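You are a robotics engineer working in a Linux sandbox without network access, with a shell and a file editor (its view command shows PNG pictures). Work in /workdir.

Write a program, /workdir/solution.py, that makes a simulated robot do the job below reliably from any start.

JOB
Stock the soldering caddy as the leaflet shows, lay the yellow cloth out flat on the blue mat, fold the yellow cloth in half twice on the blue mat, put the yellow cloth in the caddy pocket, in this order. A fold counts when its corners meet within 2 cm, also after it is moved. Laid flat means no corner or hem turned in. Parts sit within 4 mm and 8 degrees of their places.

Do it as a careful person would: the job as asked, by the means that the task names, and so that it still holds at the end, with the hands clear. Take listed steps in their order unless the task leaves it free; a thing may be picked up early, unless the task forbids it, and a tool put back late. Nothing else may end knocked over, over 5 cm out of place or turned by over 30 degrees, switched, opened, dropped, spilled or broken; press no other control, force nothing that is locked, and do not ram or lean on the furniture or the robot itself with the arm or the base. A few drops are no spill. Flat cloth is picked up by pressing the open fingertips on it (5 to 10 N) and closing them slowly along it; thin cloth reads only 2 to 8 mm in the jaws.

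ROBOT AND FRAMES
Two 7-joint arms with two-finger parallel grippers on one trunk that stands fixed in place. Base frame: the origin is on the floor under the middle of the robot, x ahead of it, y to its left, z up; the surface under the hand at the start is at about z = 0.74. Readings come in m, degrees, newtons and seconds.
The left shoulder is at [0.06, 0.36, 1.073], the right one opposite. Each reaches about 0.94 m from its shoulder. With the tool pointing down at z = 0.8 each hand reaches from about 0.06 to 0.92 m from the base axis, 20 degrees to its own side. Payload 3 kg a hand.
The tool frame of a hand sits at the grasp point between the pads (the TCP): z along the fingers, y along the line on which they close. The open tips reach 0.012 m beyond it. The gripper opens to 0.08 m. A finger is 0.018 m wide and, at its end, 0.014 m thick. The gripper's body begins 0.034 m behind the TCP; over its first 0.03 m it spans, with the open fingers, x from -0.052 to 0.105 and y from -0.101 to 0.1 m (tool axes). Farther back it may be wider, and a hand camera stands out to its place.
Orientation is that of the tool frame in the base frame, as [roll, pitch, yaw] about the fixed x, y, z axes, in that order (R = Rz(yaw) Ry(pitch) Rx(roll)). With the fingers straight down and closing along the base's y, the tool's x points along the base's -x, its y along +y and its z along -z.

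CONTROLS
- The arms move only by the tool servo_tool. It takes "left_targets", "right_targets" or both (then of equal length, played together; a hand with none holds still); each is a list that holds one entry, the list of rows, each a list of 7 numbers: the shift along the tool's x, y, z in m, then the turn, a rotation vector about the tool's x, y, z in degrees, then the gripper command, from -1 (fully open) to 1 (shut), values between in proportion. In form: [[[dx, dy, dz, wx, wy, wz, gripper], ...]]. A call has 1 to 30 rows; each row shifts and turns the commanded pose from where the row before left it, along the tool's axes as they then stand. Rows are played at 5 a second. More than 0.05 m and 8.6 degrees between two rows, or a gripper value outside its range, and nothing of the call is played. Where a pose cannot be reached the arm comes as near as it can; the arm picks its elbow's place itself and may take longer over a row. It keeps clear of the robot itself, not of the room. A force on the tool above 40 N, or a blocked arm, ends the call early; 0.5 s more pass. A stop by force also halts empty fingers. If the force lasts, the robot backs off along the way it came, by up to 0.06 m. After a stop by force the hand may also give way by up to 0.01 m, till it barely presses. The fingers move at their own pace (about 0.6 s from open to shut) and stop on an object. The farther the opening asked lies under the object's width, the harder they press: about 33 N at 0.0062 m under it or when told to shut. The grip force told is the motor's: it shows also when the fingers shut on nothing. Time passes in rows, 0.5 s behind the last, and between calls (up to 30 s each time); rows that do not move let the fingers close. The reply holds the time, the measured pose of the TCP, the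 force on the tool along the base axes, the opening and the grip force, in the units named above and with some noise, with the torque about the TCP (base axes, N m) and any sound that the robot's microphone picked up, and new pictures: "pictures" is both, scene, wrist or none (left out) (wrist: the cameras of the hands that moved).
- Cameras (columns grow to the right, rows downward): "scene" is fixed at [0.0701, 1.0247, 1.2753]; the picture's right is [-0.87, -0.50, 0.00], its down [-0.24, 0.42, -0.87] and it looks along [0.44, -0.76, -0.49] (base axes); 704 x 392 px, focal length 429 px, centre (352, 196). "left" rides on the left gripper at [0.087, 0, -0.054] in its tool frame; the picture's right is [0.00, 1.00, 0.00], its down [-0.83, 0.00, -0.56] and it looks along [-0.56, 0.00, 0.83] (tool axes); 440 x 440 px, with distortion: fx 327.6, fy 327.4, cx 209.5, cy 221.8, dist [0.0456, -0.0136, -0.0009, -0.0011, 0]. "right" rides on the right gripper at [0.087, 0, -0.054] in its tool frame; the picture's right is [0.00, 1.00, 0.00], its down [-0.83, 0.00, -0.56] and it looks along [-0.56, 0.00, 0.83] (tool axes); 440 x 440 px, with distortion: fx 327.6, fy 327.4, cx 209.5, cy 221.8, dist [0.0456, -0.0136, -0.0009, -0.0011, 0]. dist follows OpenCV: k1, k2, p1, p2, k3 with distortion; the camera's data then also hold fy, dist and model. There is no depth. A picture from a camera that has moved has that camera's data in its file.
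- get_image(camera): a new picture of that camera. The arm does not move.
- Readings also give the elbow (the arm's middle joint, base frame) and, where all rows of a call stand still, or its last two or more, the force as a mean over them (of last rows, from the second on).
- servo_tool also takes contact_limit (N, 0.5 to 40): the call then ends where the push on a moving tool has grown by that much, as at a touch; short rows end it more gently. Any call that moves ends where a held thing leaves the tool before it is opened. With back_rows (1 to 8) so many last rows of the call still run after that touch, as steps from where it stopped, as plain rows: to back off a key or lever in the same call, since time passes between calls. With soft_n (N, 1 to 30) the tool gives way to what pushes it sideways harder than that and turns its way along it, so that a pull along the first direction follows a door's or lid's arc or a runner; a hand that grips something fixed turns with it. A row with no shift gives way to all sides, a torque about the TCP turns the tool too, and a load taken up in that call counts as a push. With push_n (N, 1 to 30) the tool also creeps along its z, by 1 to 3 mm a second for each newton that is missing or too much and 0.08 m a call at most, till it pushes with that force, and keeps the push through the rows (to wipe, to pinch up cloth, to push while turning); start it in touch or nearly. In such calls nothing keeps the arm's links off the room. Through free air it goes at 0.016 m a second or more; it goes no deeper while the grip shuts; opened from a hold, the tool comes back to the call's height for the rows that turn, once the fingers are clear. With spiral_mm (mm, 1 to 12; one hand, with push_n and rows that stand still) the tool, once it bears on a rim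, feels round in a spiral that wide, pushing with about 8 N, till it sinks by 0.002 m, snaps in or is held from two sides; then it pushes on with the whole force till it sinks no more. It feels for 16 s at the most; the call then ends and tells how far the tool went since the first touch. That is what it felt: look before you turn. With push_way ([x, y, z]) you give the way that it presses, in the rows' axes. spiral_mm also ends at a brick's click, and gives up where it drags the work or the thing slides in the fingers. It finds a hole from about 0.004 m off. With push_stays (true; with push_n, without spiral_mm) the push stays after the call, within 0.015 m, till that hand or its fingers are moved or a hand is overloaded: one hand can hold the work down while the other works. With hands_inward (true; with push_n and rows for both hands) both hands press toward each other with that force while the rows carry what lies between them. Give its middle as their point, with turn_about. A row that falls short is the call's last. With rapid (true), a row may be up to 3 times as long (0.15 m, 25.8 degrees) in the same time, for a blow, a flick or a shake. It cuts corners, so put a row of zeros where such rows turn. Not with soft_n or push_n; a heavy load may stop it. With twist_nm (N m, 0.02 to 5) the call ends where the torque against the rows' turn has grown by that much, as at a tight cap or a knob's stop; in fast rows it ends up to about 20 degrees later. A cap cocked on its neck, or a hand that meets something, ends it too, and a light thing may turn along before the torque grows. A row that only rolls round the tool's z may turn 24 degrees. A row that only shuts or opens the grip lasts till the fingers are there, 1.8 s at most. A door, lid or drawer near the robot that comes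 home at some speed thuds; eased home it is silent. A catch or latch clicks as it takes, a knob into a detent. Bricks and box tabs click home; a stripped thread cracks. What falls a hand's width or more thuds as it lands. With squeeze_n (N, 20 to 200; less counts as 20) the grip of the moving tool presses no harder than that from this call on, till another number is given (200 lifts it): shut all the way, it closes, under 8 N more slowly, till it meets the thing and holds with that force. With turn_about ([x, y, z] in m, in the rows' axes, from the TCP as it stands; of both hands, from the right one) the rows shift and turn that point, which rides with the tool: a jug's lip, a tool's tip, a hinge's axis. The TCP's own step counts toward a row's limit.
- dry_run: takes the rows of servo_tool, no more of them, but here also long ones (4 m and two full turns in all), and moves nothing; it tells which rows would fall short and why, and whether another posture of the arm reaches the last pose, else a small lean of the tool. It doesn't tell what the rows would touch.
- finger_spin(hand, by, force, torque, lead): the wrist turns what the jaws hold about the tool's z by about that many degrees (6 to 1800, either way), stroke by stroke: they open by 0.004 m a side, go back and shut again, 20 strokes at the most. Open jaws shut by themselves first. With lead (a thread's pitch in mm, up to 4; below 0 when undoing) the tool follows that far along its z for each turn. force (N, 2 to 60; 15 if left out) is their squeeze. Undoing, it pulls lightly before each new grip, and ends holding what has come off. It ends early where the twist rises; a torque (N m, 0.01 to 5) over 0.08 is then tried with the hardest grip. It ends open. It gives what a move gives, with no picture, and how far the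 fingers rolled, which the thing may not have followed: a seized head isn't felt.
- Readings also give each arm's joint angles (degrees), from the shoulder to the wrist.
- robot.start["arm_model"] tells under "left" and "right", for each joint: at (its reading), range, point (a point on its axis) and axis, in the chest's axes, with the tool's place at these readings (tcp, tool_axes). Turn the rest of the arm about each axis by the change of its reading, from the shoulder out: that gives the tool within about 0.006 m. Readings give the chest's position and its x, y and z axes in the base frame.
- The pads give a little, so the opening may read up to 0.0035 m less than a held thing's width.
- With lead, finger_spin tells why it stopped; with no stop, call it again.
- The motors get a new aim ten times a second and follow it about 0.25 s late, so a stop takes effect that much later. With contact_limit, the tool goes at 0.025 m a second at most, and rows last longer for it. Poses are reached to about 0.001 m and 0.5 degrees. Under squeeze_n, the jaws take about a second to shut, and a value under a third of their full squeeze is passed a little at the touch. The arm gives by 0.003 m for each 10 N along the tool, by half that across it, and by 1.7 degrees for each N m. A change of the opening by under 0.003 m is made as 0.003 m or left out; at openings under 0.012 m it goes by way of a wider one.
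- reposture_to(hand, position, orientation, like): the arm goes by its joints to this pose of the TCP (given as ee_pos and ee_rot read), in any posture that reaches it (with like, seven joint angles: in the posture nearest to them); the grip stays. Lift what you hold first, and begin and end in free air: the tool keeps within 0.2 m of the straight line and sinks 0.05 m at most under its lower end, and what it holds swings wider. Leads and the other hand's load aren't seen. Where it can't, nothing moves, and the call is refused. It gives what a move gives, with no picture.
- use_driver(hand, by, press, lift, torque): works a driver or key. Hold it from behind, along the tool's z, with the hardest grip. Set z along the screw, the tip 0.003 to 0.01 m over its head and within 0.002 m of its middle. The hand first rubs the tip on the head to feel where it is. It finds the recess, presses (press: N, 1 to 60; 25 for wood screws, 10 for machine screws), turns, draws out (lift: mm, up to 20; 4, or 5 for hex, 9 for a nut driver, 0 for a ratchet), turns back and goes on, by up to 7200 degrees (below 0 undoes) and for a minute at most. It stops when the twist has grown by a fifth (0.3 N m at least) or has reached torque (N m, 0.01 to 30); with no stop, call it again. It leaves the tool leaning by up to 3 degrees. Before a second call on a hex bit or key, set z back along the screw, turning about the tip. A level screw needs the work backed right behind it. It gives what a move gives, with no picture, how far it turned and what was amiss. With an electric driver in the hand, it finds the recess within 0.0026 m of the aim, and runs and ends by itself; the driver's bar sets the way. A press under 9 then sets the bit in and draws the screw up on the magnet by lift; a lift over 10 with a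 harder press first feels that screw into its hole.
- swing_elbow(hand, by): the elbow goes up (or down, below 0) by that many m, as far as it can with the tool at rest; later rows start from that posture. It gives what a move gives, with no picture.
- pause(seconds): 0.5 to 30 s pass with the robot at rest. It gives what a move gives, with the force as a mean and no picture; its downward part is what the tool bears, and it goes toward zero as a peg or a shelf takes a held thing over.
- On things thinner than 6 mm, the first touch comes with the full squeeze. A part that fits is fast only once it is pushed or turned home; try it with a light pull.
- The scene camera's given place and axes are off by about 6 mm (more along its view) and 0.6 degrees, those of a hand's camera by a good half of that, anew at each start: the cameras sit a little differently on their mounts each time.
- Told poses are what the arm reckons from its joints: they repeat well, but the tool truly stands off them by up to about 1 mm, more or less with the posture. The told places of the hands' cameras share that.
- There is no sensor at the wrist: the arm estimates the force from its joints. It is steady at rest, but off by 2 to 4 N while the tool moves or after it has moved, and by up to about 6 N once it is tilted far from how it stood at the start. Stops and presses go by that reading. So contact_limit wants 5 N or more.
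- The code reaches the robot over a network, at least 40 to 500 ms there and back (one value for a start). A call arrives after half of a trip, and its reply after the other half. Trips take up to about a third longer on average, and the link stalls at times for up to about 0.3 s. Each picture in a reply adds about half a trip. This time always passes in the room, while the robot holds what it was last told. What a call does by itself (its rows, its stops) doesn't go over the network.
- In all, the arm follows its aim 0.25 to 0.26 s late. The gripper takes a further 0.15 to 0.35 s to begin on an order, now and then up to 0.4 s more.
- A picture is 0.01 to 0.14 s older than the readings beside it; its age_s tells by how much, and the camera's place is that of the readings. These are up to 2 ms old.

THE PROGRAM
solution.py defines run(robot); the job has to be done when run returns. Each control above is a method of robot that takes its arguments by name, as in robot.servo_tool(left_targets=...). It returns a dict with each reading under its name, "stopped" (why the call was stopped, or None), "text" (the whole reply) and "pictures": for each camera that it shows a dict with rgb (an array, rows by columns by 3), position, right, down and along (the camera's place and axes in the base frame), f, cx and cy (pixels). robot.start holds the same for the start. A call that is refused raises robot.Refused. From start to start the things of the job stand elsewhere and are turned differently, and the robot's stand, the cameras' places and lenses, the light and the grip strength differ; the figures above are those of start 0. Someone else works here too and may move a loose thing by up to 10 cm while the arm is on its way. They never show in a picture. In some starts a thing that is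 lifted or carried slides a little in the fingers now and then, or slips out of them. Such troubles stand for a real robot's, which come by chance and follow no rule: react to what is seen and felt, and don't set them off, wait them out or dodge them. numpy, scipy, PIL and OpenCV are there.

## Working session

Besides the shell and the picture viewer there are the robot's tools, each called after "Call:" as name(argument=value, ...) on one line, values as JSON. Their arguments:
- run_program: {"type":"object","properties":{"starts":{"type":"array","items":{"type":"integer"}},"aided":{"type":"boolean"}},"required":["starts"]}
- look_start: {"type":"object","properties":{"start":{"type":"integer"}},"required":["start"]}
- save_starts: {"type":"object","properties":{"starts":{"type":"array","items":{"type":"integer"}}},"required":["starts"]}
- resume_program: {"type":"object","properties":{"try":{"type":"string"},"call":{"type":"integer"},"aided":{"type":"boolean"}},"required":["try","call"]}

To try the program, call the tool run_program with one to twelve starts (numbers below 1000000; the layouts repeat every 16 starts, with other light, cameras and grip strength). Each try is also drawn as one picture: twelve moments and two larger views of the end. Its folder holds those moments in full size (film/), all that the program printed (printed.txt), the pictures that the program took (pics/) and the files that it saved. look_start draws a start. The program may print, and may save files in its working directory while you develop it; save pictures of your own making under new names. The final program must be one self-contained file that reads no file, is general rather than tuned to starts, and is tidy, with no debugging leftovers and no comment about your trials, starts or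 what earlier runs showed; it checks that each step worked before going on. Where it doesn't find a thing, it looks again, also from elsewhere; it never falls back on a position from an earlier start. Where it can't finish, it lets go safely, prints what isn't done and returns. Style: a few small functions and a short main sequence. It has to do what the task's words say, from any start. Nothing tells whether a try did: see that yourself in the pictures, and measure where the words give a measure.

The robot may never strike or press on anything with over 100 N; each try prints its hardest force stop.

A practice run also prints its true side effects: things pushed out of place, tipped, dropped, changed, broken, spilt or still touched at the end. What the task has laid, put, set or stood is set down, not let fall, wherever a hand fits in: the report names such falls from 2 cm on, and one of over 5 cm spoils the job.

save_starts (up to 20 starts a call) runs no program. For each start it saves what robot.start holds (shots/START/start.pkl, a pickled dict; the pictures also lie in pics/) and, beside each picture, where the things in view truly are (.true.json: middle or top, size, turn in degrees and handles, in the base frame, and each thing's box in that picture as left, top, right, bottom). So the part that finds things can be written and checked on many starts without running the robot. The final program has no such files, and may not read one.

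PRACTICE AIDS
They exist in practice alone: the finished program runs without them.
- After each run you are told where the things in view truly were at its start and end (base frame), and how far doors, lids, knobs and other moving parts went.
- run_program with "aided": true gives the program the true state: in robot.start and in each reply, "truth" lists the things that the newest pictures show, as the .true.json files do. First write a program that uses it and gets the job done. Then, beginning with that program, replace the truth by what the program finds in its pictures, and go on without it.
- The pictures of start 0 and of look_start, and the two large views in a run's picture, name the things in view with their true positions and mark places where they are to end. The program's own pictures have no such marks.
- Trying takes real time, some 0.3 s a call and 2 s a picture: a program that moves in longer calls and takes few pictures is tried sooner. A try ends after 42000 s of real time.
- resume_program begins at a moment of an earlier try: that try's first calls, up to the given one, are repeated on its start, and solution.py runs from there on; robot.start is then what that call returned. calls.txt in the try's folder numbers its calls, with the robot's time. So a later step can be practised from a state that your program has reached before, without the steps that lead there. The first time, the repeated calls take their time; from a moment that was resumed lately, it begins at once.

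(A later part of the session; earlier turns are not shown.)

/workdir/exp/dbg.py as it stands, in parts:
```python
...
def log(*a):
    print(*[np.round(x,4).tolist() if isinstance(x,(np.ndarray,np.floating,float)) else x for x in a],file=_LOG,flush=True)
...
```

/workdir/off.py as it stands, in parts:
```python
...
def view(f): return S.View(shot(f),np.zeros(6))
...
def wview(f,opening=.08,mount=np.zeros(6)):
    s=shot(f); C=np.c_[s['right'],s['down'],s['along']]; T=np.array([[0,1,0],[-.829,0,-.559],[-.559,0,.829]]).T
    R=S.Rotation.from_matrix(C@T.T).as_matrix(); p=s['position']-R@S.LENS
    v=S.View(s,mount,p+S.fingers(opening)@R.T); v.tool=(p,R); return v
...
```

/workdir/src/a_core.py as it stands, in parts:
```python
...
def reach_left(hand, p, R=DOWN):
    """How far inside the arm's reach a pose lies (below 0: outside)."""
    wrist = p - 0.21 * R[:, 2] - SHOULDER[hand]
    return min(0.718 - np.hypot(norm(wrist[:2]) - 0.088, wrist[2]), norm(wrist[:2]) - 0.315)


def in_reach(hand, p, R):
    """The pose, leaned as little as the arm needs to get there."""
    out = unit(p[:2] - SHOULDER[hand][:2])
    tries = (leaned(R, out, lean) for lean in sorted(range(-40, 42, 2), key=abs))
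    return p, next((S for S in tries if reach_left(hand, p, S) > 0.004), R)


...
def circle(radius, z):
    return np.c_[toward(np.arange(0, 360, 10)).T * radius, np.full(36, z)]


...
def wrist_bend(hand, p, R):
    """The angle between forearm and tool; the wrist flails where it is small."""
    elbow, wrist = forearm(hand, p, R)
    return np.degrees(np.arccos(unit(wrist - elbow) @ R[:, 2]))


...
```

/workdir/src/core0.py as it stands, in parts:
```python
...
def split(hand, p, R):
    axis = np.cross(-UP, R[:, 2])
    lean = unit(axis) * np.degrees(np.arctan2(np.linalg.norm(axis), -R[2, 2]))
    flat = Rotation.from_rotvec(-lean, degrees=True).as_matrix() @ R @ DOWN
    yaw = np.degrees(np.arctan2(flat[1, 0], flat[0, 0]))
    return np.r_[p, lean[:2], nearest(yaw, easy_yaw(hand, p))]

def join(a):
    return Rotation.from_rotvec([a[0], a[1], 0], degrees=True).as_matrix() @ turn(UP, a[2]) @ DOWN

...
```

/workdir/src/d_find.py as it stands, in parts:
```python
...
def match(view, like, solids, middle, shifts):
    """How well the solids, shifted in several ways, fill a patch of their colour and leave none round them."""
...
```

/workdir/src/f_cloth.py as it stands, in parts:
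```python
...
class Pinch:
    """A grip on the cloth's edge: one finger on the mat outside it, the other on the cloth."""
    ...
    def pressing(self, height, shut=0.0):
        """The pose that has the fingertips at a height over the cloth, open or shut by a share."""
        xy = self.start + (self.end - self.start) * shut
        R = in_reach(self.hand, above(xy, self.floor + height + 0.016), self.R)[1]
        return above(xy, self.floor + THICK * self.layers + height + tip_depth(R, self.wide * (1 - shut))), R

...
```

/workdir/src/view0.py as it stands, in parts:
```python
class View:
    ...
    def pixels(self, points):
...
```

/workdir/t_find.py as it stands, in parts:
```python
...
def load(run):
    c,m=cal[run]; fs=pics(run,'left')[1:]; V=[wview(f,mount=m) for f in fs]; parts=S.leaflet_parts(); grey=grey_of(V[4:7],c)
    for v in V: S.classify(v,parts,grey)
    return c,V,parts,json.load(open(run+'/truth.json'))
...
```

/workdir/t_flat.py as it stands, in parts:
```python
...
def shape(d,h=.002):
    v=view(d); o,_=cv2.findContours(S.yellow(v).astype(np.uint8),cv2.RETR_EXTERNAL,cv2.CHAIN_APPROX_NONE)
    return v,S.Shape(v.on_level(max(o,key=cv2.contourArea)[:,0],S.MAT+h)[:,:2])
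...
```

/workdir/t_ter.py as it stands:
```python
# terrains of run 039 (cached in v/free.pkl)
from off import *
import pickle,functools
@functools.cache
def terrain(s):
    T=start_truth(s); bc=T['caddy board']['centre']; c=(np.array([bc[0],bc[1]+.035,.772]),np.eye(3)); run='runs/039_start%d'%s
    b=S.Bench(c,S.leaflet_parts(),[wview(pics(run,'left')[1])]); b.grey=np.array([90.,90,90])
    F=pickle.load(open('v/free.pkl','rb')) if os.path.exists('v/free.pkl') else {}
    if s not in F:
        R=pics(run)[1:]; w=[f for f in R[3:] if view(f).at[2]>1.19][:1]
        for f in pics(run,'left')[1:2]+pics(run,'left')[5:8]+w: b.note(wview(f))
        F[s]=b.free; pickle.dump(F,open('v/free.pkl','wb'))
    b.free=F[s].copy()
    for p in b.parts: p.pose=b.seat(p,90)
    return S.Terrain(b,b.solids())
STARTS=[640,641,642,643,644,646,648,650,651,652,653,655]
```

```bash
cd /workdir && grep -n -B8 -A6 "STOP" runs/048_start737/log.txt | cut -c1-260 | grep -v "^[0-9]*-state\|^[0-9]*-close" | sed -n 1,90p
```

```text
20-== swab box t 71.5 real 73
21-  plan swab box 5.12 50 65 pick [0.638, 0.537, 0.807, -0.0, -0.0, 74.294] 0.0156 put [0.612, 0.273, 0.821, -0.0, -0.0, -0.027] 0.0770 w [0.042, 0.054]
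22-   swab box again 0.82 moved [-0.  0.  0.] gone [] at [0.638, 0.537, 0.778] tilt 0 err [-0.1, -0.7, 0.0] true tilt 0
23-  top swab box [0.098, -0.098] 0.08
24-  gripped 0.0420 t 83.8 real 82 | l [0.6378, 0.5368, 0.8072] F [1.2, 0.9, 0.6] w 0.041
25-  in hand 0.41 foot [2.1, 0.4, 0.1] turn [-0.4, -0.1, 0.0] w 0.041
26-   swab box held at [0.612, 0.273, 0.842] tilt 0 err [-0.8, -1.1, 0.2] true tilt 1
27-  hole [0.0, 0.2, 0.0]
28:  STOP 91.6 stopped in row 3 (left hand): the force on the tool changed by as much as was asked; the commanded pose now lies on the row's line, as far along as th
29-  down 0.0023 t 91.6 real 91 | l [0.6127, 0.2737, 0.8213] F [2.4, 0.3, 1.8] w 0.041
30-== cleaner bottle t 94.7 real 95
31-  plan cleaner bottle 5.33 304 206 pick [0.619, 0.484, 0.816, 0.0, -0.0, -90.0] 0.0074 put [0.612, 0.335, 0.819, 0.0, -0.0, -90.027] 0.0326 w [0.04, 0.052]
32-   cleaner bottle again 0.59 moved [-0.   0.2  0. ] gone [] at [0.619, 0.485, 0.796] tilt 0 err [-0.7, -0.5, 0.0] true tilt 0
33-  gripped 0.0400 t 106.9 real 105 | l [0.6197, 0.4845, 0.8156] F [1.7, 0.7, 0.8] w 0.0391
34-  in hand 0.01 foot [1.9, 4.1, 1.4] turn [-0.1, 2.8, 0.0] w 0.0391
35-   cleaner bottle held at [0.612, 0.335, 0.85] tilt 0 err [0.3, -0.6, 0.1] true tilt 1
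36-  hole [-0.1, -0.0, 0.0]
37:  STOP 113.4 stopped in row 3 (left hand): the force on the tool changed by as much as was asked; the commanded pose now lies on the row's line, as far along as th
38-  down 0.0019 t 113.4 real 112 | l [0.6126, 0.336, 0.8194] F [2.1, -0.1, 0.6] w 0.0391
39-== flux bottle t 116.9 real 115
40-  plan flux bottle 5.01 36 195 pick [0.614, 0.403, 0.803, 0.0, -0.0, -90.0] 0.0080 put [0.56, 0.274, 0.807, -0.0, -0.0, -150.027] 0.0122 w [0.028, 0.04]
41-   flux bottle again 0.62 moved [ 0.1 -0.2  0. ] gone [] at [0.614, 0.403, 0.79] tilt 0 err [-0.6, -1.1, 0.5] true tilt 0
42-  gripped 0.0280 t 127.3 real 123 | l [0.6138, 0.403, 0.8025] F [0.8, 0.2, -0.2] w 0.0274
43-  in hand 0.52 foot [0.5, -0.5, 0.6] turn [-0.2, -0.8, 0.0] w 0.0272
--
57-   braid box again 0.78 moved [ 0.3 -0.2  0. ] gone [] at [0.359, 0.43, 0.749] tilt 90 err [-0.5, -0.7, 0.0] true tilt 90
58-  top braid box [0.28, -0.28, -0.014, 0.014] 0.6266
59-  plan braid box 4.93 41 212 pick [0.353, 0.425, 0.756, 0.0, -0.0, 38.107] 0.0110 put [0.468, 0.715, 0.756, 0.0, 0.0, 38.107] 0.0968 w [0.048, 0.06]
60-   braid box again 0.78 moved [-0.  -0.2  0. ] gone [] at [0.359, 0.43, 0.749] tilt 90 err [-0.5, -0.9, 0.0] true tilt 90
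61-  top braid box [0.282, -0.282, -0.017, 0.017] 0.8929
62-  gripped 0.0480 t 173.5 real 167 | l [0.3531, 0.4253, 0.7563] F [1.6, 0.0, -0.3] w 0.0466
63-  in hand 0.54 foot [1.9, 1.0, -2.0] turn [-0.0, -0.4, -0.0] w 0.0464
64-   braid box held at [0.474, 0.72, 0.798] tilt 90 err [-0.7, -0.4, 1.0] true tilt 90
65:  STOP 181.7 stopped in row 3 (left hand): the force on the tool changed by as much as was asked; the commanded pose now lies on the row's line, as far along as th
66-  down 0.0033 t 181.7 real 179 | l [0.4688, 0.715, 0.7563] F [2.2, -0.4, 0.3] w 0.0464
67-== braid box t 185.1 real 182
68-  plan braid box 3.92 82 140 pick [0.461, 0.709, 0.759, 30.857, -39.343, -141.893] 0.0392 put [0.435, 0.669, 0.783, -40.0, 0.0, -90.0] 0.1090 w [0.048, 0.06]
69-  SHORT 192.4 {'left': [0.001, 0.001, 0.003, -1.84, 2.011, 5.225]}
70-  SHORT 193.2 {'left': [0.002, 0.001, 0.004, -1.814, 1.91, 4.038]}
71-  SHORT 194.0 {'left': [0.002, 0.001, 0.004, -1.484, 2.104, 3.84]}
--
82-  plan braid box 3.93 82 140 pick [0.461, 0.709, 0.759, 31.176, -39.09, -141.426] 0.0392 put [0.435, 0.669, 0.783, -40.0, 0.0, -90.0] 0.1090 w [0.048, 0.06]
83-  unwind left [-129.1, 40.5, 79.4, 139.8, -140.2, 24.5, -76.7] [-135.2, 66.2, 83.4, 144.2, -135.8, 41.2, -100.7]
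84-   braid box again 0.84 moved [-0.1 -0.5  0. ] gone [] at [0.475, 0.719, 0.749] tilt 90 err [-0.3, -0.8, 0.0] true tilt 90
85-  top braid box [0.289, -0.289, -0.022, 0.022] 0.5329
86-  gripped 0.0480 t 235.1 real 222 | l [0.4609, 0.709, 0.7586] F [2.9, -0.6, 1.3] w 0.047
87-  unwind left [-120.0, 73.2, 85.8, 115.3, -36.8, 85.9, -102.0] [-48.0, 17.1, -1.0, 116.8, 25.6, 79.2, -151.6]
88-  in hand 0.47 foot [0.2, -0.8, -3.2] turn [-0.0, -0.1, -0.2] w 0.0464
89-   braid box held at [0.434, 0.659, 0.816] tilt 0 err [0.4, 0.3, 3.1] true tilt 0
90:  STOP 247.8 stopped in row 3 (left hand): the force on the tool changed by as much as was asked; the commanded pose now lies on the row's line, as far along as th
91-  down 0.0052 t 247.8 real 240 | l [0.4342, 0.6694, 0.7852] F [1.4, 0.5, 1.6] w 0.0464
92-== braid box t 251.3 real 243
93-  plan braid box 5.24 101 26 pick [0.435, 0.66, 0.783, 0.0, -0.0, -90.0] 0.1037 put [0.512, 0.274, 0.797, 0.0, -0.0, -0.027] 0.0084 w [0.048, 0.06]
94-   braid box again 0.56 moved [-0.2 -0.9  0. ] gone [] at [0.434, 0.659, 0.766] tilt 0 err [0.3, -1.3, 0.0] true tilt 0
95-  top braid box [0.116, -0.116, 0.001, -0.001] 0.8
96-  gripped 0.0480 t 260.6 real 251 | l [0.4342, 0.6582, 0.7823] F [1.0, -0.6, 0.0] w 0.0472
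97-  unwind left [-19.8, -2.7, 30.9, 144.1, 1.8, 38.1, 9.5] [-2.8, -2.3, 13.8, 144.1, 0.4, 38.0, 10.4]
98-  in hand 0.00 foot [0.0, 0.0, 0.0] turn [0.0, 0.0, 0.0] w 0.0472
99-   braid box held at [0.512, 0.274, 0.83] tilt 0 err [1.4, -0.2, -0.6] true tilt 0
100-  hole [-0.2, -0.3, 0.0]
101:  STOP 270.3 stopped in row 2 (left hand): the force on the tool changed by as much as was asked; the commanded pose now lies on the row's line, as far along as th
102-  down 0.0190 t 270.3 real 265 | l [0.5121, 0.2734, 0.814] F [1.9, -0.5, -0.3] w 0.0472
103:  STOP 284.9 stopped in row 5 (left hand): it sank and bears again, or is held from two sides; the commanded pose is now the measured one
104-  spiral 0.0001 t 284.9 real 292 | l [0.5154, 0.2736, 0.7951] F [1.9, 0.5, 0.6] w 0.0463
105-== mask bottle t 288.2 real 296
106-  plan mask bottle 4.83 521 203 pick [0.407, 0.534, 0.787, -0.0, 0.0, -15.0] 0.0885 put [0.512, 0.336, 0.801, 0.0, 0.0, -15.027] 0.0070 w [0.024, 0.036]
107-   mask bottle again 0.82 moved [ 0.  -0.2  0. ] gone [] at [0.408, 0.533, 0.776] tilt 0 err [-0.5, -0.6, 0.0] true tilt 0
108-  gripped 0.0240 t 299.9 real 307 | l [0.4079, 0.5336, 0.7873] F [0.8, 0.4, 1.0] w 0.0232
109-  in hand 0.37 foot [-0.0, -0.2, 0.2] turn [-0.8, -0.1, 0.0] w 0.0232
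110-   mask bottle held at [0.513, 0.335, 0.84] tilt 0 err [0.6, -0.6, 0.1] true tilt 1
111-  hole [-0.5, -0.8, 0.0]
112:  STOP 308.3 stopped in row 3 (left hand): the force on the tool changed by as much as was asked; the commanded pose now lies on the row's line, as far along as th
113-  down 0.0029 t 308.3 real 319 | l [0.5121, 0.3348, 0.8019] F [2.0, 0.3, 1.4] w 0.023
114-== tinner pot t 311.7 real 321
115-   tinner pot again 0.77 moved [ 0.1 -0.1  0. ] gone [] at [0.533, 0.528, 0.764] tilt 24 err [-0.2, -0.9, -1.0] true tilt 26
116-  top tinner pot [0.028, -0.027] 0.055
117-  plan tinner pot 5.04 288 209 pick [0.532, 0.532, 0.772, -24.394, -2.023, -85.258] 0.0930 put [0.434, 0.6, 0.766, 0.0, -0.0, -85.411] 0.1725 w [0.045, 0.057]
118-   tinner pot again 0.84 moved [-0.   0.3 -0.3] gone [] at [0.533, 0.528, 0.764] tilt 25 err [-0.3, -0.6, -1.2] true tilt 26
119-  top tinner pot [0.027, -0.027] 0.11
120-  gripped 0.0450 t 326.0 real 333 | l [0.5322, 0.532, 0.7708] F [1.3, 0.5, 1.5] w 0.0448
121:  STOP 327.6 stopped in row 4 (left hand): the held thing left the tool; the commanded pose is now the measured one
122-  in hand 0.00 foot [0.0, 0.0, 0.0] turn [0.0, 0.0, 0.0] w 0.0248
123-   tinner pot held at [0.532, 0.528, 0.89] tilt 25 err [-1.6, -3.9, 126.2] true tilt 21
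124-   tinner pot survey 0.66 at [0.533, 0.532, 0.762] tilt 18 err [-0.6, -0.2, -1.5] true tilt 21
125-   paste jar survey 0.77 at [0.518, 0.407, 0.772] tilt 0 err [-0.7, -0.7, 0.0] true tilt 0
126-== tinner pot t 337.5 real 344
127-   tinner pot again 0.71 moved [ 0.2 -0.2  0.1] gone [] at [0.534, 0.532, 0.763] tilt 19 err [-0.4, -0.4, -1.4] true tilt 21
--
134-   paste jar survey 0.77 at [0.518, 0.407, 0.772] tilt 0 err [-0.7, -0.8, 0.0] true tilt 0
135-== tinner pot t 366.7 real 368
```

```bash
cd /workdir && grep -n -B3 -A2 "passed its limit at [6-9]" runs/048_start737/log.txt | cut -c1-200; echo; grep -n "STOP" runs/048_start742/log.txt | grep -v "as was asked" | cut -c1-130 | tail -32; grep -n "passed its limit at [6-9]" runs/048_start737/calls.txt | head; sed -n 1,3p runs/048_start737/calls.txt | cut -c1-250
```

```text
413-ONCE gaps [2, 11, 293, 293, 295, 295] xy [[389, -246], [390, -247], [584, -28], [586, -27]] z [7, 5, 1, 12] top 12 open 0.52
414-  folded? [4.4, 0.7, 2.6, 0.3] missing [4.0, 2.0, 1.0, 1.0] 1.01
415-  hem lacks 0.0005
416:  STOP 1660.8 stopped in row 8 (left hand): the force on the tool passed its limit at 65 N (the readings are from after the stop); the commanded pose is now the mea
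417-slid back t 1669.5 real 2274 | l [0.4859, -0.1377, 0.7583] F [1.3, 0.2, 1.5] w 0.0056 | r [0.5819, -0.2213, 0.7566] F [-0.4, -0.7, 6.0] w 0.0137
418-  REGRIP left
--
562-  ridge margins [0.202, 0.058, 0.187, 0.076, 0.058]
563-  flat? 0.978 [0.2942, 0.2923] [0.009, 0.005, 0.011, 0.002] 0.0125
564-  plan 2.4557 right [[0.7369, -0.0857], [0.7464, -0.3412]] 0.1056
565:  STOP 2361.5 stopped in row 4 (left hand): the force on the tool passed its limit at 77 N (the readings are from after the stop); the commanded pose is now the mea
566-  PINCH FAILED
567-state [[0.728, -0.062, 0.749], [0.742, -0.335, 0.741], [0.463, -0.365, 0.748], [0.453, -0.083, 0.741]] open 0.98 top 0.759 
--
802-  flat? 0.915 [0.2674, 0.2948] [0.002, 0.004, 0.001, 0.005] 0.0045
803-  flat? 0.915 [0.2674, 0.2948] [0.002, 0.004, 0.001, 0.005] 0.0045
804-  plan 4.6961 left [[0.7327, -0.07], [0.7357, -0.3511]] 0.1567
805:  STOP 3620.2 stopped in row 5 (left hand): the force on the tool passed its limit at 67 N (the readings are from after the stop); the commanded pose is now the mea
806-  PINCH FAILED
807-state [[0.736, -0.354, 0.751], [0.727, -0.063, 0.751], [0.494, -0.062, 0.75], [0.456, -0.348, 0.756]] open 0.9 top 0.759 
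--
810-  flat? 0.915 [0.2673, 0.2948] [0.002, 0.005, 0.002, 0.003] 0.0048
811-  flat? 0.915 [0.2673, 0.2948] [0.002, 0.005, 0.002, 0.003] 0.0048
812-  plan 3.68 left [[0.7325, -0.0699], [0.7357, -0.3511]] 0.1566
813:  STOP 3642.3 stopped in row 5 (left hand): the force on the tool passed its limit at 84 N (the readings are from after the stop); the commanded pose is now the mea
814-  PINCH FAILED
815-  unwind right [-14.4, -11.0, 32.8, 116.6, 8.8, 82.2, 15.6] [27.3, -9.2, -6.2, 117.0, 2.9, 81.4, 20.6]

171:  STOP 677.6 stopped in row 13 (right hand): the held thing left the tool; the commanded pose is now the measured one
178:  STOP 714.7 stopped in row 16 (right hand): the force on the tool passed its limit at 48 N (the readings are from after the s
215:  STOP 917.2 stopped in row 16 (left hand): the held thing left the tool; the commanded pose is now the measured one
231:  STOP 998.8 stopped in row 16 (left hand): the held thing left the tool; the commanded pose is now the measured one
258:  STOP 1148.9 stopped in row 16 (right hand): the force on the tool passed its limit at 54 N (the readings are from after the 
289:  STOP 1299.2 stopped in row 11 (right hand): the force on the tool passed its limit at 40 N (the readings are from after the 
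290:  STOP 1302.2 stopped in row 7 (right hand): the force on the tool passed its limit at 42 N (the readings are from after the s
376:  STOP 1769.0 stopped in row 16 (left hand): the held thing left the tool; the commanded pose is now the measured one
473:  STOP 2475.5 stopped in row 2 (left hand): the arm was blocked (hand on the other arm); the commanded pose is now the measure
476:  STOP 2478.2 stopped in row 2 (right hand): the arm was blocked; the commanded pose is now the measured one
478:  STOP 2480.9 stopped in row 2 (left hand): the arm was blocked (arm near the other arm); the commanded pose is now the measur
480:  STOP 2482.3 stopped in row 1 (left hand): the arm was blocked (arm near the other arm); the commanded pose is now the measur
481:  STOP 2490.3 stopped in row 30 (left hand): the arm was blocked (arm near the other arm); the commanded pose is now the measu
495:  STOP 2503.0 stopped in row 2 (left hand): the arm was blocked (arm near the other arm); the commanded pose is now the measur
1 1.0 s servo_tool
2 5.0 s servo_tool
3 7.5 s reposture_to
```

```bash
cd /workdir && cat t_far.py | head -30; head -3 runs/048_start737/log.txt | cut -c1-200; grep SETUP runs/048_start737/log.txt; grep -n "place " runs/048_start737/log.txt; awk '$2>3630 && $2<3650' runs/048_start737/calls.txt; sed -n 468,500p runs/048_start742/log.txt | cut -c1-200; grep -i -A8 "side effect" runs/048_start742/printed.txt | head; cat t_place.py | head -30
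```

```text
from off import *
import re
R=[]
for d in sorted(sum([glob.glob('runs/%s_*'%r) for r in sys.argv[1:]],[])):
    L=open(d+'/log.txt').read().split('\n')
    for i,l in enumerate(L):
        m=re.match(r'  plan \S+ \w+ (\[\[.*\]\]) (\S+)',l)
        if m:
            p=np.array(eval(m[1])); nxt=[]
            for k in L[i+1:]:
                if k.startswith(('state','close')): break
                nxt.append(k)
            t='\n'.join(nxt); pre=t.split('pinched')[0]
            R.append((d[5:8]+d[-4:],S.norm(p[0]-[.06,.36]),float(m[2]),'pinched' not in t,re.findall(r'limit at (\d+)',pre),'blocked' in t,'SHORT' in t,'ENDED' in t,p.round(2).tolist()))
r=np.array([x[1] for x in R]); e=np.array([x[2] for x in R]); bad=np.array([x[3] for x in R]); bl=np.array([x[5] for x in R]); sh=np.array([x[6] or x[7] for x in R])
print('reach',[(round(float(a),2),int(((r>=a)&(r<a+.01)).sum()),int(bad[(r>=a)&(r<a+.01)].sum())) for a in np.arange(.74,.84,.01)])
print('elbow n,blocked,short',[(round(float(a),3),int(m.sum()),int(bl[m].sum()),int(sh[m].sum())) for a in np.arange(.055,.16,.01) for m in [(e>=a)&(e<a+.01)]])
for x in R:
    if x[3] or x[5]: print(*[round(v,3) if isinstance(v,float) else v for v in x])
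  unwind right [-8.8, -17.0, -28.6, 130.4, -8.9, 64.9, -32.6] [-40.4, -14.9, 0.5, 130.6, 0.2, 64.2, -40.0]
  caddy 0.6908
  unwind left [-98.9, 49.5, 101.0, 122.9, -57.6, 65.9, -144.7] [-1.6, -3.9, -10.3, 127.4, 0.1, 43.5, -182.3]
SETUP 737 ([0.5343, 0.3045, 0.772], [-0.0002, 0.002, 0.0014, -0.0043, 0.0071, 0.0006], [0.0006, -0.0006, 0.0032, -0.0024, 0.0052, 0.0006])
182:  place [0.24, -0.235] 2.0 [0.017, 0.199, 0.044, 0.198, 0.082, 0.044, 0.503, 0.38, 0.234, 0.015, 0.066, 0.249, 0.169, 0.234, 0.178, 0.202, 0.094, 0.205, 0.278, 0.348, 0.836]
183:  place [0.195, -0.21] 48.0 [0.036, 0.15, 0.108, 0.054, 0.098, 0.071, 0.2, 0.099, 0.198, 0.284, 0.867, 0.034, 0.178, 0.197, 0.093, 0.198]
184:  place [0.27, -0.18] 40.0 [0.063, 0.206, 0.137, 0.044, 0.108, 0.076, 0.217, 0.087, 0.069, 0.058, 0.105, 0.201, 0.211, 0.069, 0.144, 0.216]
1570 3630.2 s servo_tool
1571 3630.3 s get_image
1572 3632.0 s servo_tool
1573 3632.8 s servo_tool
1574 3634.4 s servo_tool
1575 3634.5 s get_image
1576 3638.2 s servo_tool
1577 3640.8 s servo_tool
1578 3642.3 s servo_tool
1579 3644.9 s servo_tool
1580 3645.7 s servo_tool
1581 3648.8 s servo_tool
pinched Pinch 1 stretch [0.15] t 2441.8 real 3530 | r [0.6732, -0.3779, 0.7532] F [-1.6, 2.0, 8.4] w 0.0032
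state [[0.593, -0.354, 0.741], [0.546, -0.158, 0.766], [0.58, -0.312, 0.751], [0.578, -0.507, 0.741]] open 0.56 top 0.789 
  flat? 0.548 [0.1514, 0.3431] [0.029, 0.032, 0.028, 0.022] 0.0429
  flat? 0.548 [0.1514, 0.3431] [0.029, 0.032, 0.028, 0.022] 0.0429
  plan 1.502 left [[0.552, -0.1531], [0.6664, -0.2928]] 0.0582
  STOP 2475.5 stopped in row 2 (left hand): the arm was blocked (hand on the other arm); the commanded pose is now the measured one
pinched Pinch 1 stretch [0.22 0.11] t 2475.5 real 3590 | l [0.5297, -0.1801, 0.7562] F [1.9, 0.9, 0.8] w 0.0035 | r [0.6312, -0.2987, 0.7555] F [-1.3, 2.3, 0.2] w 0.0048
  ENDED 2476.7 1 19 0.0154
  STOP 2478.2 stopped in row 2 (right hand): the arm was blocked; the commanded pose is now the measured one
  LAG 2478.2 8
  STOP 2480.9 stopped in row 2 (left hand): the arm was blocked (arm near the other arm); the commanded pose is now the measured one
tightened 0.156 to 0.148 t 2480.9 real 3613 | l [0.5408, -0.1872, 0.8066] F [2.2, 0.4, -0.5] w 0.0026 | r [0.6339, -0.3094, 0.8208] F [-0.8, 2.2, -0.4] w 0.0042
  STOP 2482.3 stopped in row 1 (left hand): the arm was blocked (arm near the other arm); the commanded pose is now the measured one
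  STOP 2490.3 stopped in row 30 (left hand): the arm was blocked (arm near the other arm); the commanded pose is now the measured one
  ENDED 2492.2 1 5 0.0198
  ENDED 2493.6 1 4 0.0067
  ENDED 2495.6 1 3 0.0248
  ENDED 2496.7 1 2 0.0407
  LAG 2496.7 2
  ENDED 2497.9 1 2 0.0286
  LAG 2497.9 2
  ENDED 2499.2 1 2 0.0258
  LAG 2499.2 2
  ENDED 2500.3 1 2 0.0265
  LAG 2500.3 2
  ENDED 2501.8 1 2 0.0261
  LAG 2501.8 2
  STOP 2503.0 stopped in row 2 (left hand): the arm was blocked (arm near the other arm); the commanded pose is now the measured one
  laid flipped True
  ENDED 2505.8 6 10 0.0069
  ENDED 2507.1 1 4 0.0167
  ENDED 2508.3 1 3 0.0241
  ENDED 2509.5 1 2 0.0156
from t_ter import *
import time
S.log=lambda *a: print('  ',a[1].round(3),round(a[2]),int(a[3].min()*1000),np.argsort(a[3])[:3].tolist(),end='')
ims=[]
for s in STARTS:
    t=time.time(); ter=terrain(s); b=ter.bench; print(s%16,b.corner.round(2),end='')
    a=S.best_place(ter,range(0,31,5),S.flat_margins)
    l=S.best_place(ter,range(-30,-14,5),S.aslant_margins); r=S.best_place(ter,range(30,61,5),S.strip_margins); S.best_place(ter,range(0,41,10),S.stack_margins,.27); print(' %.0fs'%(time.time()-t))
    im=cv2.applyColorMap(np.uint8(np.clip((ter.heights-.74)*2500,0,255)),cv2.COLORMAP_JET)
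    for p,col in ((a,(255,255,255)),(l,(0,255,0))): cv2.polylines(im,[np.int32(b.cells(S.corners_of(*p,S.SIDE,S.SIDE))[:,::-1])],True,col)
    ims.append(im[::-1,::-1][20:340,330:])
grid(ims,4)
```

```bash
cd /workdir && cat t_ter.py | head -20; cat > t_x.py <<'E'
from off import *
np.set_printoptions(precision=3,suppress=True)
a,b=np.array([0.7325,-0.0699]),np.array([0.7357,-0.3511])
g=S.Pinch('left',a,np.array([1.,0]),b-a)
p,R=g.pressing(.12); print(S.split('left',*S.in_reach('left',p+[0,.12,.03],g.R)))
for h in (.08,.035,.02,.008):
    p,R=g.pressing(h); print(h,S.split('left',p,R),S.reach_left('left',p,R),S.wrist_bend('left',p,R),'cam',p+R@[.116,0,-.048],'palm',p+R@[0,.102,-.034],p+R@[0,-.102,-.034])
E
python3 t_x.py; ls runs/048_start737/film | head -20
```

```text
# terrains of run 039 (cached in v/free.pkl)
from off import *
import pickle,functools
@functools.cache
def terrain(s):
    T=start_truth(s); bc=T['caddy board']['centre']; c=(np.array([bc[0],bc[1]+.035,.772]),np.eye(3)); run='runs/039_start%d'%s
    b=S.Bench(c,S.leaflet_parts(),[wview(pics(run,'left')[1])]); b.grey=np.array([90.,90,90])
    F=pickle.load(open('v/free.pkl','rb')) if os.path.exists('v/free.pkl') else {}
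    if s not in F:
        R=pics(run)[1:]; w=[f for f in R[3:] if view(f).at[2]>1.19][:1]
        for f in pics(run,'left')[1:2]+pics(run,'left')[5:8]+w: b.note(wview(f))
        F[s]=b.free; pickle.dump(F,open('v/free.pkl','wb'))
    b.free=F[s].copy()
    for p in b.parts: p.pose=b.seat(p,90)
    return S.Terrain(b,b.solids())
STARTS=[640,641,642,643,644,646,648,650,651,652,653,655]
[  0.714   0.05    0.905   0.      2.    -90.   ]
0.08 [  0.714  -0.07    0.835   0.      2.    -90.   ] 0.01667441359380195 77.69651840675392 cam [0.716 0.046 0.883] palm [ 0.817 -0.07   0.866] [ 0.613 -0.07   0.873]
0.035 [  0.714  -0.07    0.79    0.      2.    -90.   ] 0.013459340592272495 75.05125725520143 cam [0.716 0.046 0.838] palm [ 0.817 -0.07   0.821] [ 0.613 -0.07   0.828]
0.02 [  0.714  -0.07    0.775   0.      2.    -90.   ] 0.011753446052842786 74.43097130407064 cam [0.716 0.046 0.823] palm [ 0.817 -0.07   0.806] [ 0.613 -0.07   0.813]
0.008 [  0.714  -0.07    0.763   0.      2.    -90.   ] 0.01016278825913497 74.05249624005911 cam [0.716 0.046 0.811] palm [ 0.817 -0.07   0.794] [ 0.613 -0.07   0.801]
00_0s.png
01_87s.png
02_182s.png
03_375s.png
04_711s.png
05_987s.png
06_1353s.png
07_1855s.png
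08_2540s.png
09_2964s.png
10_3464s.png
11_3901s.png
```

```bash
cd /workdir && python3 - <<'E'
from off import *
import json
fs=sorted(glob.glob('runs/048_start737/pics/*_right.*'))
print(len(fs),fs[:3])
im=cv2.imread('runs/048_start737/film/10_3464s.png'); print(im.shape)
# wide picture shortly before the stop
js=[f for f in fs if f.endswith('.json')]
print(json.load(open(js[-1])).keys())
out=[]
for f in js:
    d=json.load(open(f))
    if d['position'][2]>1.19: out.append(f)
print(len(out))
a=cv2.imread(out[-3].replace('.json','.png'))
v=view(out[-3].replace('.json','.png'))
for P in ([.716,.046,.74],[.817,-.07,.74],[.716,.046,.83]):
    cv2.circle(a,tuple(np.int32(v.pixels(np.array(P)))),3,(0,0,255),-1)
a=cv2.resize(a,None,fx=1.6,fy=1.6); im=cv2.resize(im,None,fx=704/im.shape[0]*.99,fy=704/im.shape[0]*.99)
im=cv2.copyMakeBorder(im,0,704-im.shape[0],0,0,0)
cv2.imwrite('v/m.png',np.hstack([a,im])[:, :1900])
E
```

```text
324 ['runs/048_start737/pics/000_right.json', 'runs/048_start737/pics/000_right.png', 'runs/048_start737/pics/031_right.json']
(400, 640, 3)
dict_keys(['position', 'right', 'down', 'along', 'f', 'cx', 'cy', 'fy', 'dist', 'model', 'age_s'])
42
```

View /workdir/v/m.png

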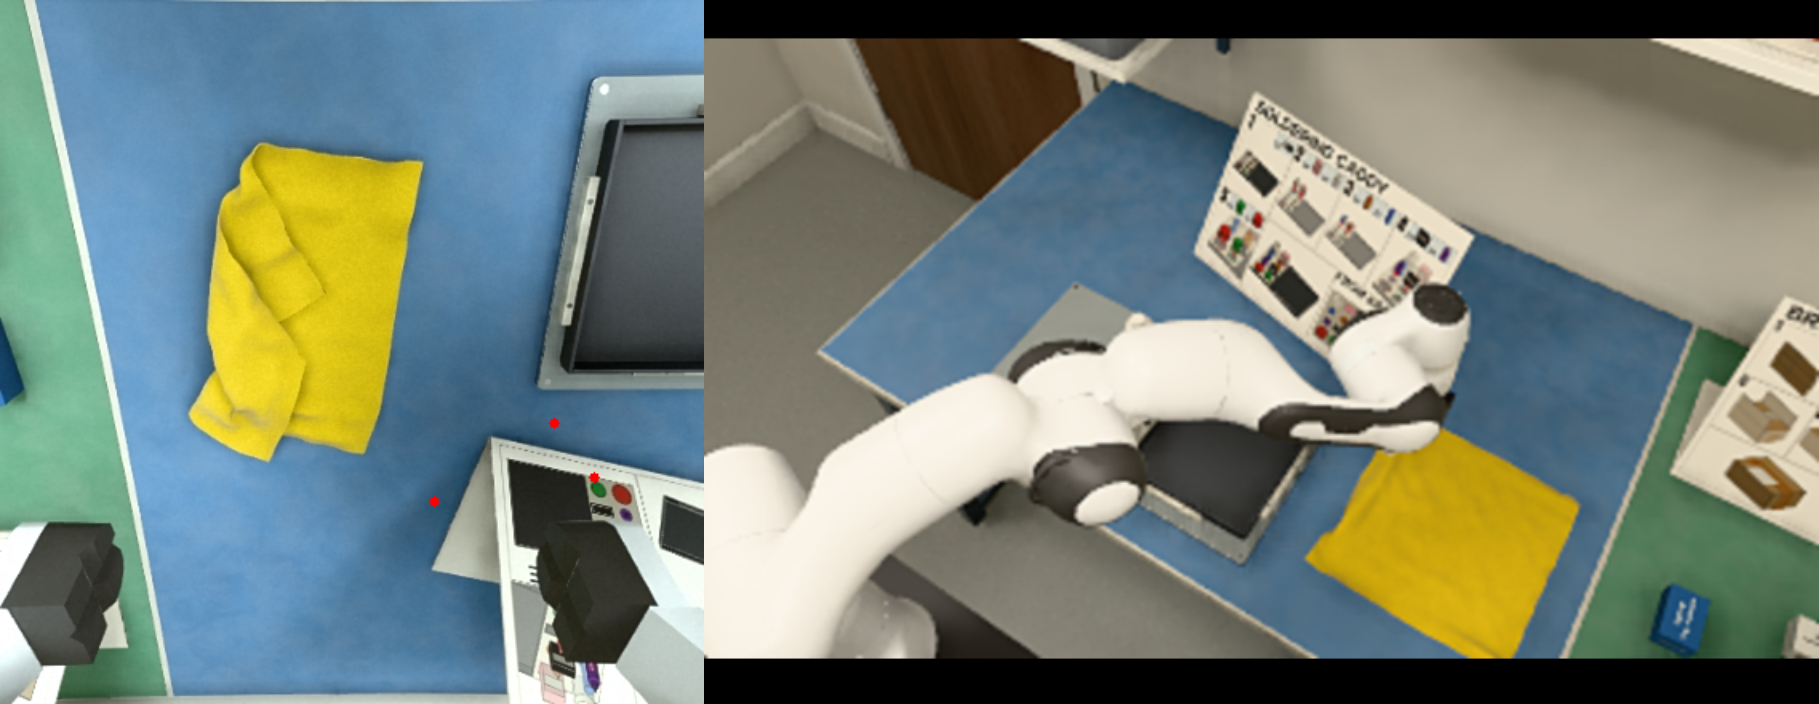

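```bash
cd /workdir
python3 - <<'E'
import glob,re
for d in sorted(glob.glob('runs/048_*')):
    L=open(d+'/log.txt').read().split('\n'); seq=[]; out=[]
    for l in L+['x']:
        m=re.match(r'  ENDED (\S+) (\d+) (\d+) (\S+)',l)
        if m: seq.append((float(m[1]),float(m[4])))
        elif not l.startswith('  LAG') and seq:
            out.append('%d:%dx%.0f>%s'%(seq[0][0],len(seq),max(s[1] for s in seq)*1000,l.split()[0][:7])); seq=[]
    print(d[-3:],*out)
    print('   unw',[m for m in re.findall(r'unwind (l|r)\w+ \[(\S+), (\S+), (\S+),','\n'.join(L[[i for i,l in enumerate(L) if l.startswith('END stock')][0]:])) if float(m[2])>35])
E
grep -n "Terrain(\|\.heights(" src/[a-g]_*.py | grep -v "_0[0-9][0-9]\|old\|e_cloth"; grep -n "CRUISE =\|RIGHT_REST =" src/d_stock.py src/d_find.py src/c_parts.py
```

```text
736 651:3x24>laid 1405:11x51>laid 2215:2x15>STOP 2308:4x34>laid
   unw []
737
   unw [('l', '21.6', '48.2', '27.9'), ('r', '-3.0', '35.2', '26.3'), ('r', '-7.8', '36.8', '33.9'), ('r', '-4.1', '37.3', '29.3'), ('r', '-4.2', '36.6', '29.6'), ('r', '-4.2', '36.7', '29.8'), ('r', '34.9', '55.7', '28.9')]
739
   unw [('r', '69.3', '45.5', '-42.2')]
741
   unw [('r', '11.9', '50.9', '54.2')]
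742 1235:5x33>tighten 1361:1x29>STOP 2476:1x15>STOP 2492:8x41>STOP 2505:4x24>unwind
   unw [('l', '-77.1', '75.5', '107.0')]
743
   unw [('r', '12.5', '49.9', '52.8')]
744
   unw [('l', '-114.2', '36.2', '113.8'), ('r', '19.4', '52.2', '55.1')]
746
   unw [('r', '-0.1', '45.8', '58.9')]
747 609:6x38>STOP
   unw [('r', '31.3', '54.5', '28.7')]
749 624:4x32>tighten 1577:1x12>STOP 2013:7x24>STOP
   unw [('l', '-91.7', '52.2', '105.0')]
750
   unw [('r', '66.9', '44.7', '-38.4')]
751
   unw [('r', '7.2', '44.8', '57.8'), ('r', '7.4', '45.0', '58.0')]
src/d_bench.py:73:        self.bench, self.heights = bench, bench.heights(solids)
src/d_stock.py:145:    found, terrain = [], Terrain(bench, others + [0.88 * solid + 0.12 * part.pose[0] for solid in part.at()])
src/d_stock.py:200:    choices, terrain = picks(bench, part, bench.solids([part])), Terrain(bench, bench.solids([part]))
src/d_stock.py:301:    spot = free_spots(bench, Terrain(bench, bench.solids([part])))[0]
src/f_cloth.py:620:    terrain = Terrain(bench, bench.solids())
src/d_stock.py:4:RIGHT_REST = np.array([0.42, -0.66, 1.1]), tool(0)
src/d_stock.py:108:CRUISE = 0.195
```

```bash
cd /workdir && cat src/d_stock.py | sed -n 190,365p; grep -n -A14 "== tinner pot" runs/048_start749/log.txt | tail -24 | cut -c1-190
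```

```text
    yield [(p, R) for p, R in poses if (norm(p - part.pose[0]) > 0.04 or angle_between(R, lying) > 45) and can_be_raised(terrain, part, (p, R), uprights)]


def path_between(start, end):
    """Straight up, across at a safe height, and straight down."""
    return [(above(start[0], max(CRUISE, start[0][2] - MAT)), start[1]), (above(end[0], CRUISE), end[1]), end]


def plan_shift(rig, bench, part, seat):
    """The best grip (in the part's axes), the width held, the opening and the part's goal; None if there is no way."""
    choices, terrain = picks(bench, part, bench.solids([part])), Terrain(bench, bench.solids([part]))
    for goals in goals_for(bench, terrain, part, seat):
        plans = []
        for worth, pose, width, opening in choices:
            grip = compose(inverse(part.pose), pose)
            for goal in goals * (len(plans) < 200):
                end = compose(goal, grip)
                comfort = ease(terrain, end, width + TIGHT) - angle_between(pose[1], end[1]) / 900
                plans += [(worth + comfort, pose, end, (grip, width, opening, goal))] * bool(comfort > 0)
        plans.sort(key=lambda plan: -plan[0])
        for worth, pose, end, plan in [plans[i] for i in (0, 1, 3, 7, 15, 30, 60, 120) if i < len(plans)]:
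            ways = {"left": path_between(rig.pose("left"), pose) + path_between(pose, end)}
            high = [row[:2] for row in rig.tracks(ways, 0.24)["left"][3:] if row[0][2] > MAT + CRUISE - 0.001]
            if all(terrain.room_for_hand(row, 0.08) > 0.004 and bench.under_shelf(row) for row in high) and rig.can_reach(ways):
                log("  plan", part.name, "%.2f" % worth, len(choices), len(plans), "pick", split("left", *pose).round(3), "%.4f" % terrain.room_for_hand(pose, plan[2]), "put", split("left", *end).round(3), "%.4f" % terrain.room_for_hand(end, plan[1] + TIGHT), "w", np.array(plan[1:3]))  #DEV
                return plan


# ---------------------------------------------------------------- stocking: moving a part

def come_above(rig, pose, opening):
    ways = path_between(rig.pose("left"), pose)[:2]
    arrived = rig.go({"left": [ways[0], (*ways[1], opening)]})
    rig.unwind("left")
    return arrived


def feel_down(rig, pose, last, opening):
    """Goes down to a pose, the last stretch by touch; tells how far above it the hand ended."""
    stopped = rig.move({"left": [(*raised(pose, last), opening)]}, 0.12)
    for attempt in range(3):
        if not (stopped or rig.is_at("left", *pose, 0.0035)):
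            stopped = rig.move({"left": [(*pose, opening)]}, 0.05, contact_limit=7)
    return rig.pose("left")[0][2] - pose[0][2]


def release(rig, opening):
    """Opens the fingers a little and goes straight up."""
    pose = rig.pose("left")
    rig.play({"left": [(*pose, opening)] * 3})
    rig.move({"left": [raised(pose, 0.008), raised(pose, 0.03), (above(pose[0], CRUISE), None)]}, 0.15)


def holds(rig, width):
    return -0.005 < rig.width("left") - width < 0.002


def take(rig, part, grip, width, opening):
    """Grips the part; tells whether the hand holds it."""
    pose, top = compose(part.pose, grip), np.vstack(part.at())[:, 2].max()
    rig.go({"left": [(above(pose[0], CRUISE - 0.02), pose[1], opening)]})
    if feel_down(rig, pose, top + 0.025 - pose[0][2], opening) < 0.003:
        rig.play({"left": [(*pose, 0)]}, squeeze_n=20)
        say(rig, "  gripped %.4f" % width, ["left"])  #DEV
        if holds(rig, width):
            part.views = []
            return True
    release(rig, opening)


def in_hand(rig, bench, part, grip):
    """Looks at the held part, which may have slid; gives the picture and the grip as it now is."""
    view, hand = bench.note(rig.view("left")), rig.pose("left")
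    part.pose = before = compose(hand, inverse(grip))
    freedom = np.array([0.002, 0.001, 0.006, 0.005, 0.06, 0.01])
    pose, support = refine([view], [likeness(view, part, bench.parts)], part, before, freedom, (16, 10, 5, 3, 2), hand[1])
    slid = placed(-UP * part.size[2] / 2, pose) - placed(-UP * part.size[2] / 2, before)
    log("  in hand %.2f" % support, "foot", (slid * 1000).round(1), "turn", (np.degrees(Rotation.from_matrix(pose[1] @ before[1].T).as_rotvec()) @ hand[1]).round(1), "w", rig.width("left"))  #DEV
    if support > 0.25 and (norm(slid) > 0.0045 or angle_between(pose[1], before[1]) > 3.5):
        part.pose = pose
    tell(part, "held")  #DEV
    return view, compose(inverse(part.pose), hand)


def hover(rig, bench, part, grip, goal):
    """Brings the held part just over its goal and looks at it there; gives the picture and the grip."""
    end = compose(goal, grip)
    if come_above(rig, end, 0):
        rig.go({"left": [raised(end, 0.05)]}, 0.15)
    return in_hand(rig, bench, part, grip)


def insert(rig, bench, part, grip, width, goal):
    """Puts the held part into its hole, and failing that back on the mat; tells whether it is seated."""
    for attempt in range(3):
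        view, grip = hover(rig, bench, part, grip, goal)
        if not holds(rig, width):
            return False
        seen = fit_caddy([view], bench.parts, bench.caddy, rig.mount["left"], np.r_[0.001, 0.001, np.zeros(10)], (4, 2, 2))[0]
        log("  hole", ((seen[0] - bench.caddy[0]) * 1000).round(1))  #DEV
        end = compose((goal[0] + seen[0] - bench.caddy[0] - 0.002 * UP, goal[1]), grip)
        short = feel_down(rig, end, CADDY_TOP - HOLE_FLOOR + 0.008, 0)
        say(rig, "  down %.4f" % short, ["left"])  #DEV
        if 0.005 < short < 0.035:
            rig.play({"left": [(*rig.pose("left"), 0)] * 5}, push_n=8, spiral_mm=4, push_way=(-end[1][2]).tolist())
            short = rig.pose("left")[0][2] - end[0][2]
            say(rig, "  spiral %.4f" % short, ["left"])  #DEV
        if short < 0.015 and holds(rig, width):
            release(rig, width + TIGHT)
            part.pose, part.seated = goal, True
            return True
    spot = free_spots(bench, Terrain(bench, bench.solids([part])))[0]
    set_down(rig, bench, part, grip, width, (above(spot, part.size[2] / 2), goal[1]))
    return False


def set_down(rig, bench, part, grip, width, goal):
    """Sets the held part down on the mat; tells whether that went as planned."""
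    end = compose(goal, hover(rig, bench, part, grip, goal)[1])
    if not holds(rig, width):
        return False
    short = feel_down(rig, raised(end, -0.003), 0.028, 0)
    say(rig, "  down %.4f" % short, ["left"])  #DEV
    release(rig, width + SLACK)
    part.pose = goal
    return short < 0.009


def viewpoint(bench, part):
    """A pose from which the left camera has a close look at a part."""
    poses = [in_reach("left", above(part.pose[0][:2] - toward(-30) * back, CRUISE), tool(-30)) for back in (0.03, 0.07, 0.11, 0.2)]
    return next(filter(bench.under_shelf, poses), poses[-1])


def shift(rig, bench, part, seat):
    """Takes a part one step on toward its hole, or out of the way; tells whether all went as planned, None if there is no way."""
    if part.tilt() > 6 and part.views:
        come_above(rig, viewpoint(bench, part), 0.08)
        if not look_again(rig, bench, part):
            return False
    plan = plan_shift(rig, bench, part, seat)
    if not plan:
        return None
    (grip, width, opening, goal), before = plan, part.pose
    if not (come_above(rig, compose(before, grip), 0.08) and look_again(rig, bench, part)):
        return False
    if norm(part.pose[0] - before[0]) > 0.004 or angle_between(part.pose[1], before[1]) > 8:
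        return True
    put = insert if norm(goal[0] - bench.seat(part, 0)[0]) < 0.001 else set_down
    return bool(take(rig, part, grip, width, opening) and put(rig, bench, part, grip, width, goal))


def advance(rig, bench, aside):
    """Takes the next part of the leaflet a step on, after moving aside what is in its way or would be boxed in."""
    loose = [part for part in bench.parts if not part.seated]
    if not (loose and loose[0].pose):
        return False
    others = [part for part in loose[1:] if part.pose and part not in aside]
    early = [part for part in others if part.tilt() > 45 and boxed_in(bench, part)]
    for part in early + loose[:1] + sorted(others, key=lambda other: norm(other.pose[0] - loose[0].pose[0])):
        say(rig, "== %s" % part.name, [])  #DEV
        done = shift(rig, bench, part, part is loose[0])
        if done is not None:
            aside += [part] * (not part.views)
            return done


def stock(rig, bench):
    """Seats the parts in the leaflet's order, looking them all over whenever something is amiss and at the end."""
    sides, aside = itertools.cycle(SIDES), []
    for step in range(32):
        if not advance(rig, bench, aside):
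            survey(rig, bench, [bench.note(view) for view in look_around(rig, bench.caddy, next(sides))])
            if all(part.seated for part in bench.parts):
                return
    raise Unfinished("not in the caddy: " + ", ".join(part.name for part in bench.parts if not part.seated))
97-  STOP 267.7 stopped in row 3 (left hand): the force on the tool changed by as much as was asked; the commanded pose now lies on the row's line, as far along as th
98-  down 0.0035 t 267.7 real 268 | l [0.5145, 0.6212, 0.7665] F [2.0, 0.7, 1.7] w 0.0449
99-== cleaner bottle t 271.4 real 271
100-   cleaner bottle again 0.31 moved [ 0.1  0.6 -0.1] gone [] at [0.794, 0.334, 0.754] tilt 88 err [340.2, -226.2, -32.2] true tilt 0
101-== braid box t 273.6 real 276
102-  plan braid box 5.33 87 209 pick [0.441, 0.321, 0.793, 0.0, 0.0, 0.263] 0.0486 put [0.594, 0.481, 0.783, 0.0, -0.0, -0.0] 0.0166 w [0.048, 0.06]
103-   braid box again 0.66 moved [-0.1  0.2 -1.3] gone [] at [0.441, 0.321, 0.775] tilt 1 err [-0.2, 1.0, -1.3] true tilt 0
104-  top braid box [0.132, -0.132, -0.002, 0.002] 0.183
--
183:== tinner pot t 485.1 real 476
184-  unwind left [-4.0, 6.2, -28.8, 133.8, 4.8, 41.0, -66.5] [-31.6, 5.5, -1.1, 133.6, 0.2, 41.4, -63.0]
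185-   tinner pot again 0.67 moved [-0.8 -0.5 -0.6] gone [] at [0.516, 0.622, 0.756] tilt 6 err [0.9, 0.6, -1.2] true tilt 0
186-  top tinner pot [0.03, -0.028] 0.1189
187-  plan tinner pot 5.00 508 204 pick [0.514, 0.622, 0.772, -0.17, -5.896, -1.65] 0.0957 put [0.46, 0.237, 0.788, -0.0, 0.0, -1.126] 0.0208 w [0.045, 0.057]
188-   tinner pot again 0.64 moved [ 0.9  0.2 -0.2] gone [] at [0.517, 0.622, 0.756] tilt 11 err [1.8, 0.8, -1.3] true tilt 0
189-  top tinner pot [0.029, -0.029] 0.177
190-  gripped 0.0450 t 500.6 real 489 | l [0.5131, 0.6217, 0.7718] F [0.4, 1.2, 2.4] w 0.0443
191-  unwind left [-10.5, -9.8, 28.4, 151.4, 7.8, 37.6, 10.0] [12.6, -8.6, 4.7, 151.4, 1.2, 37.3, 14.9]
192-  in hand 0.26 foot [-2.6, 0.9, 1.9] turn [0.0, 3.1, 0.0] w 0.0442
193-   tinner pot held at [0.461, 0.238, 0.821] tilt 0 err [0.6, 0.5, -2.7] true tilt 11
194-  hole [-0.1, 0.1, 0.0]
195-  STOP 510.0 stopped in row 3 (left hand): the force on the tool changed by as much as was asked; the commanded pose now lies on the row's line, as far along as th
196-  down 0.0136 t 510.0 real 499 | l [0.4606, 0.2368, 0.7996] F [-1.2, 1.4, 2.0] w 0.0442
197-  STOP 513.2 stopped in row 5 (left hand): it sank and bears again, or is held from two sides; the commanded pose is now the measured one
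```

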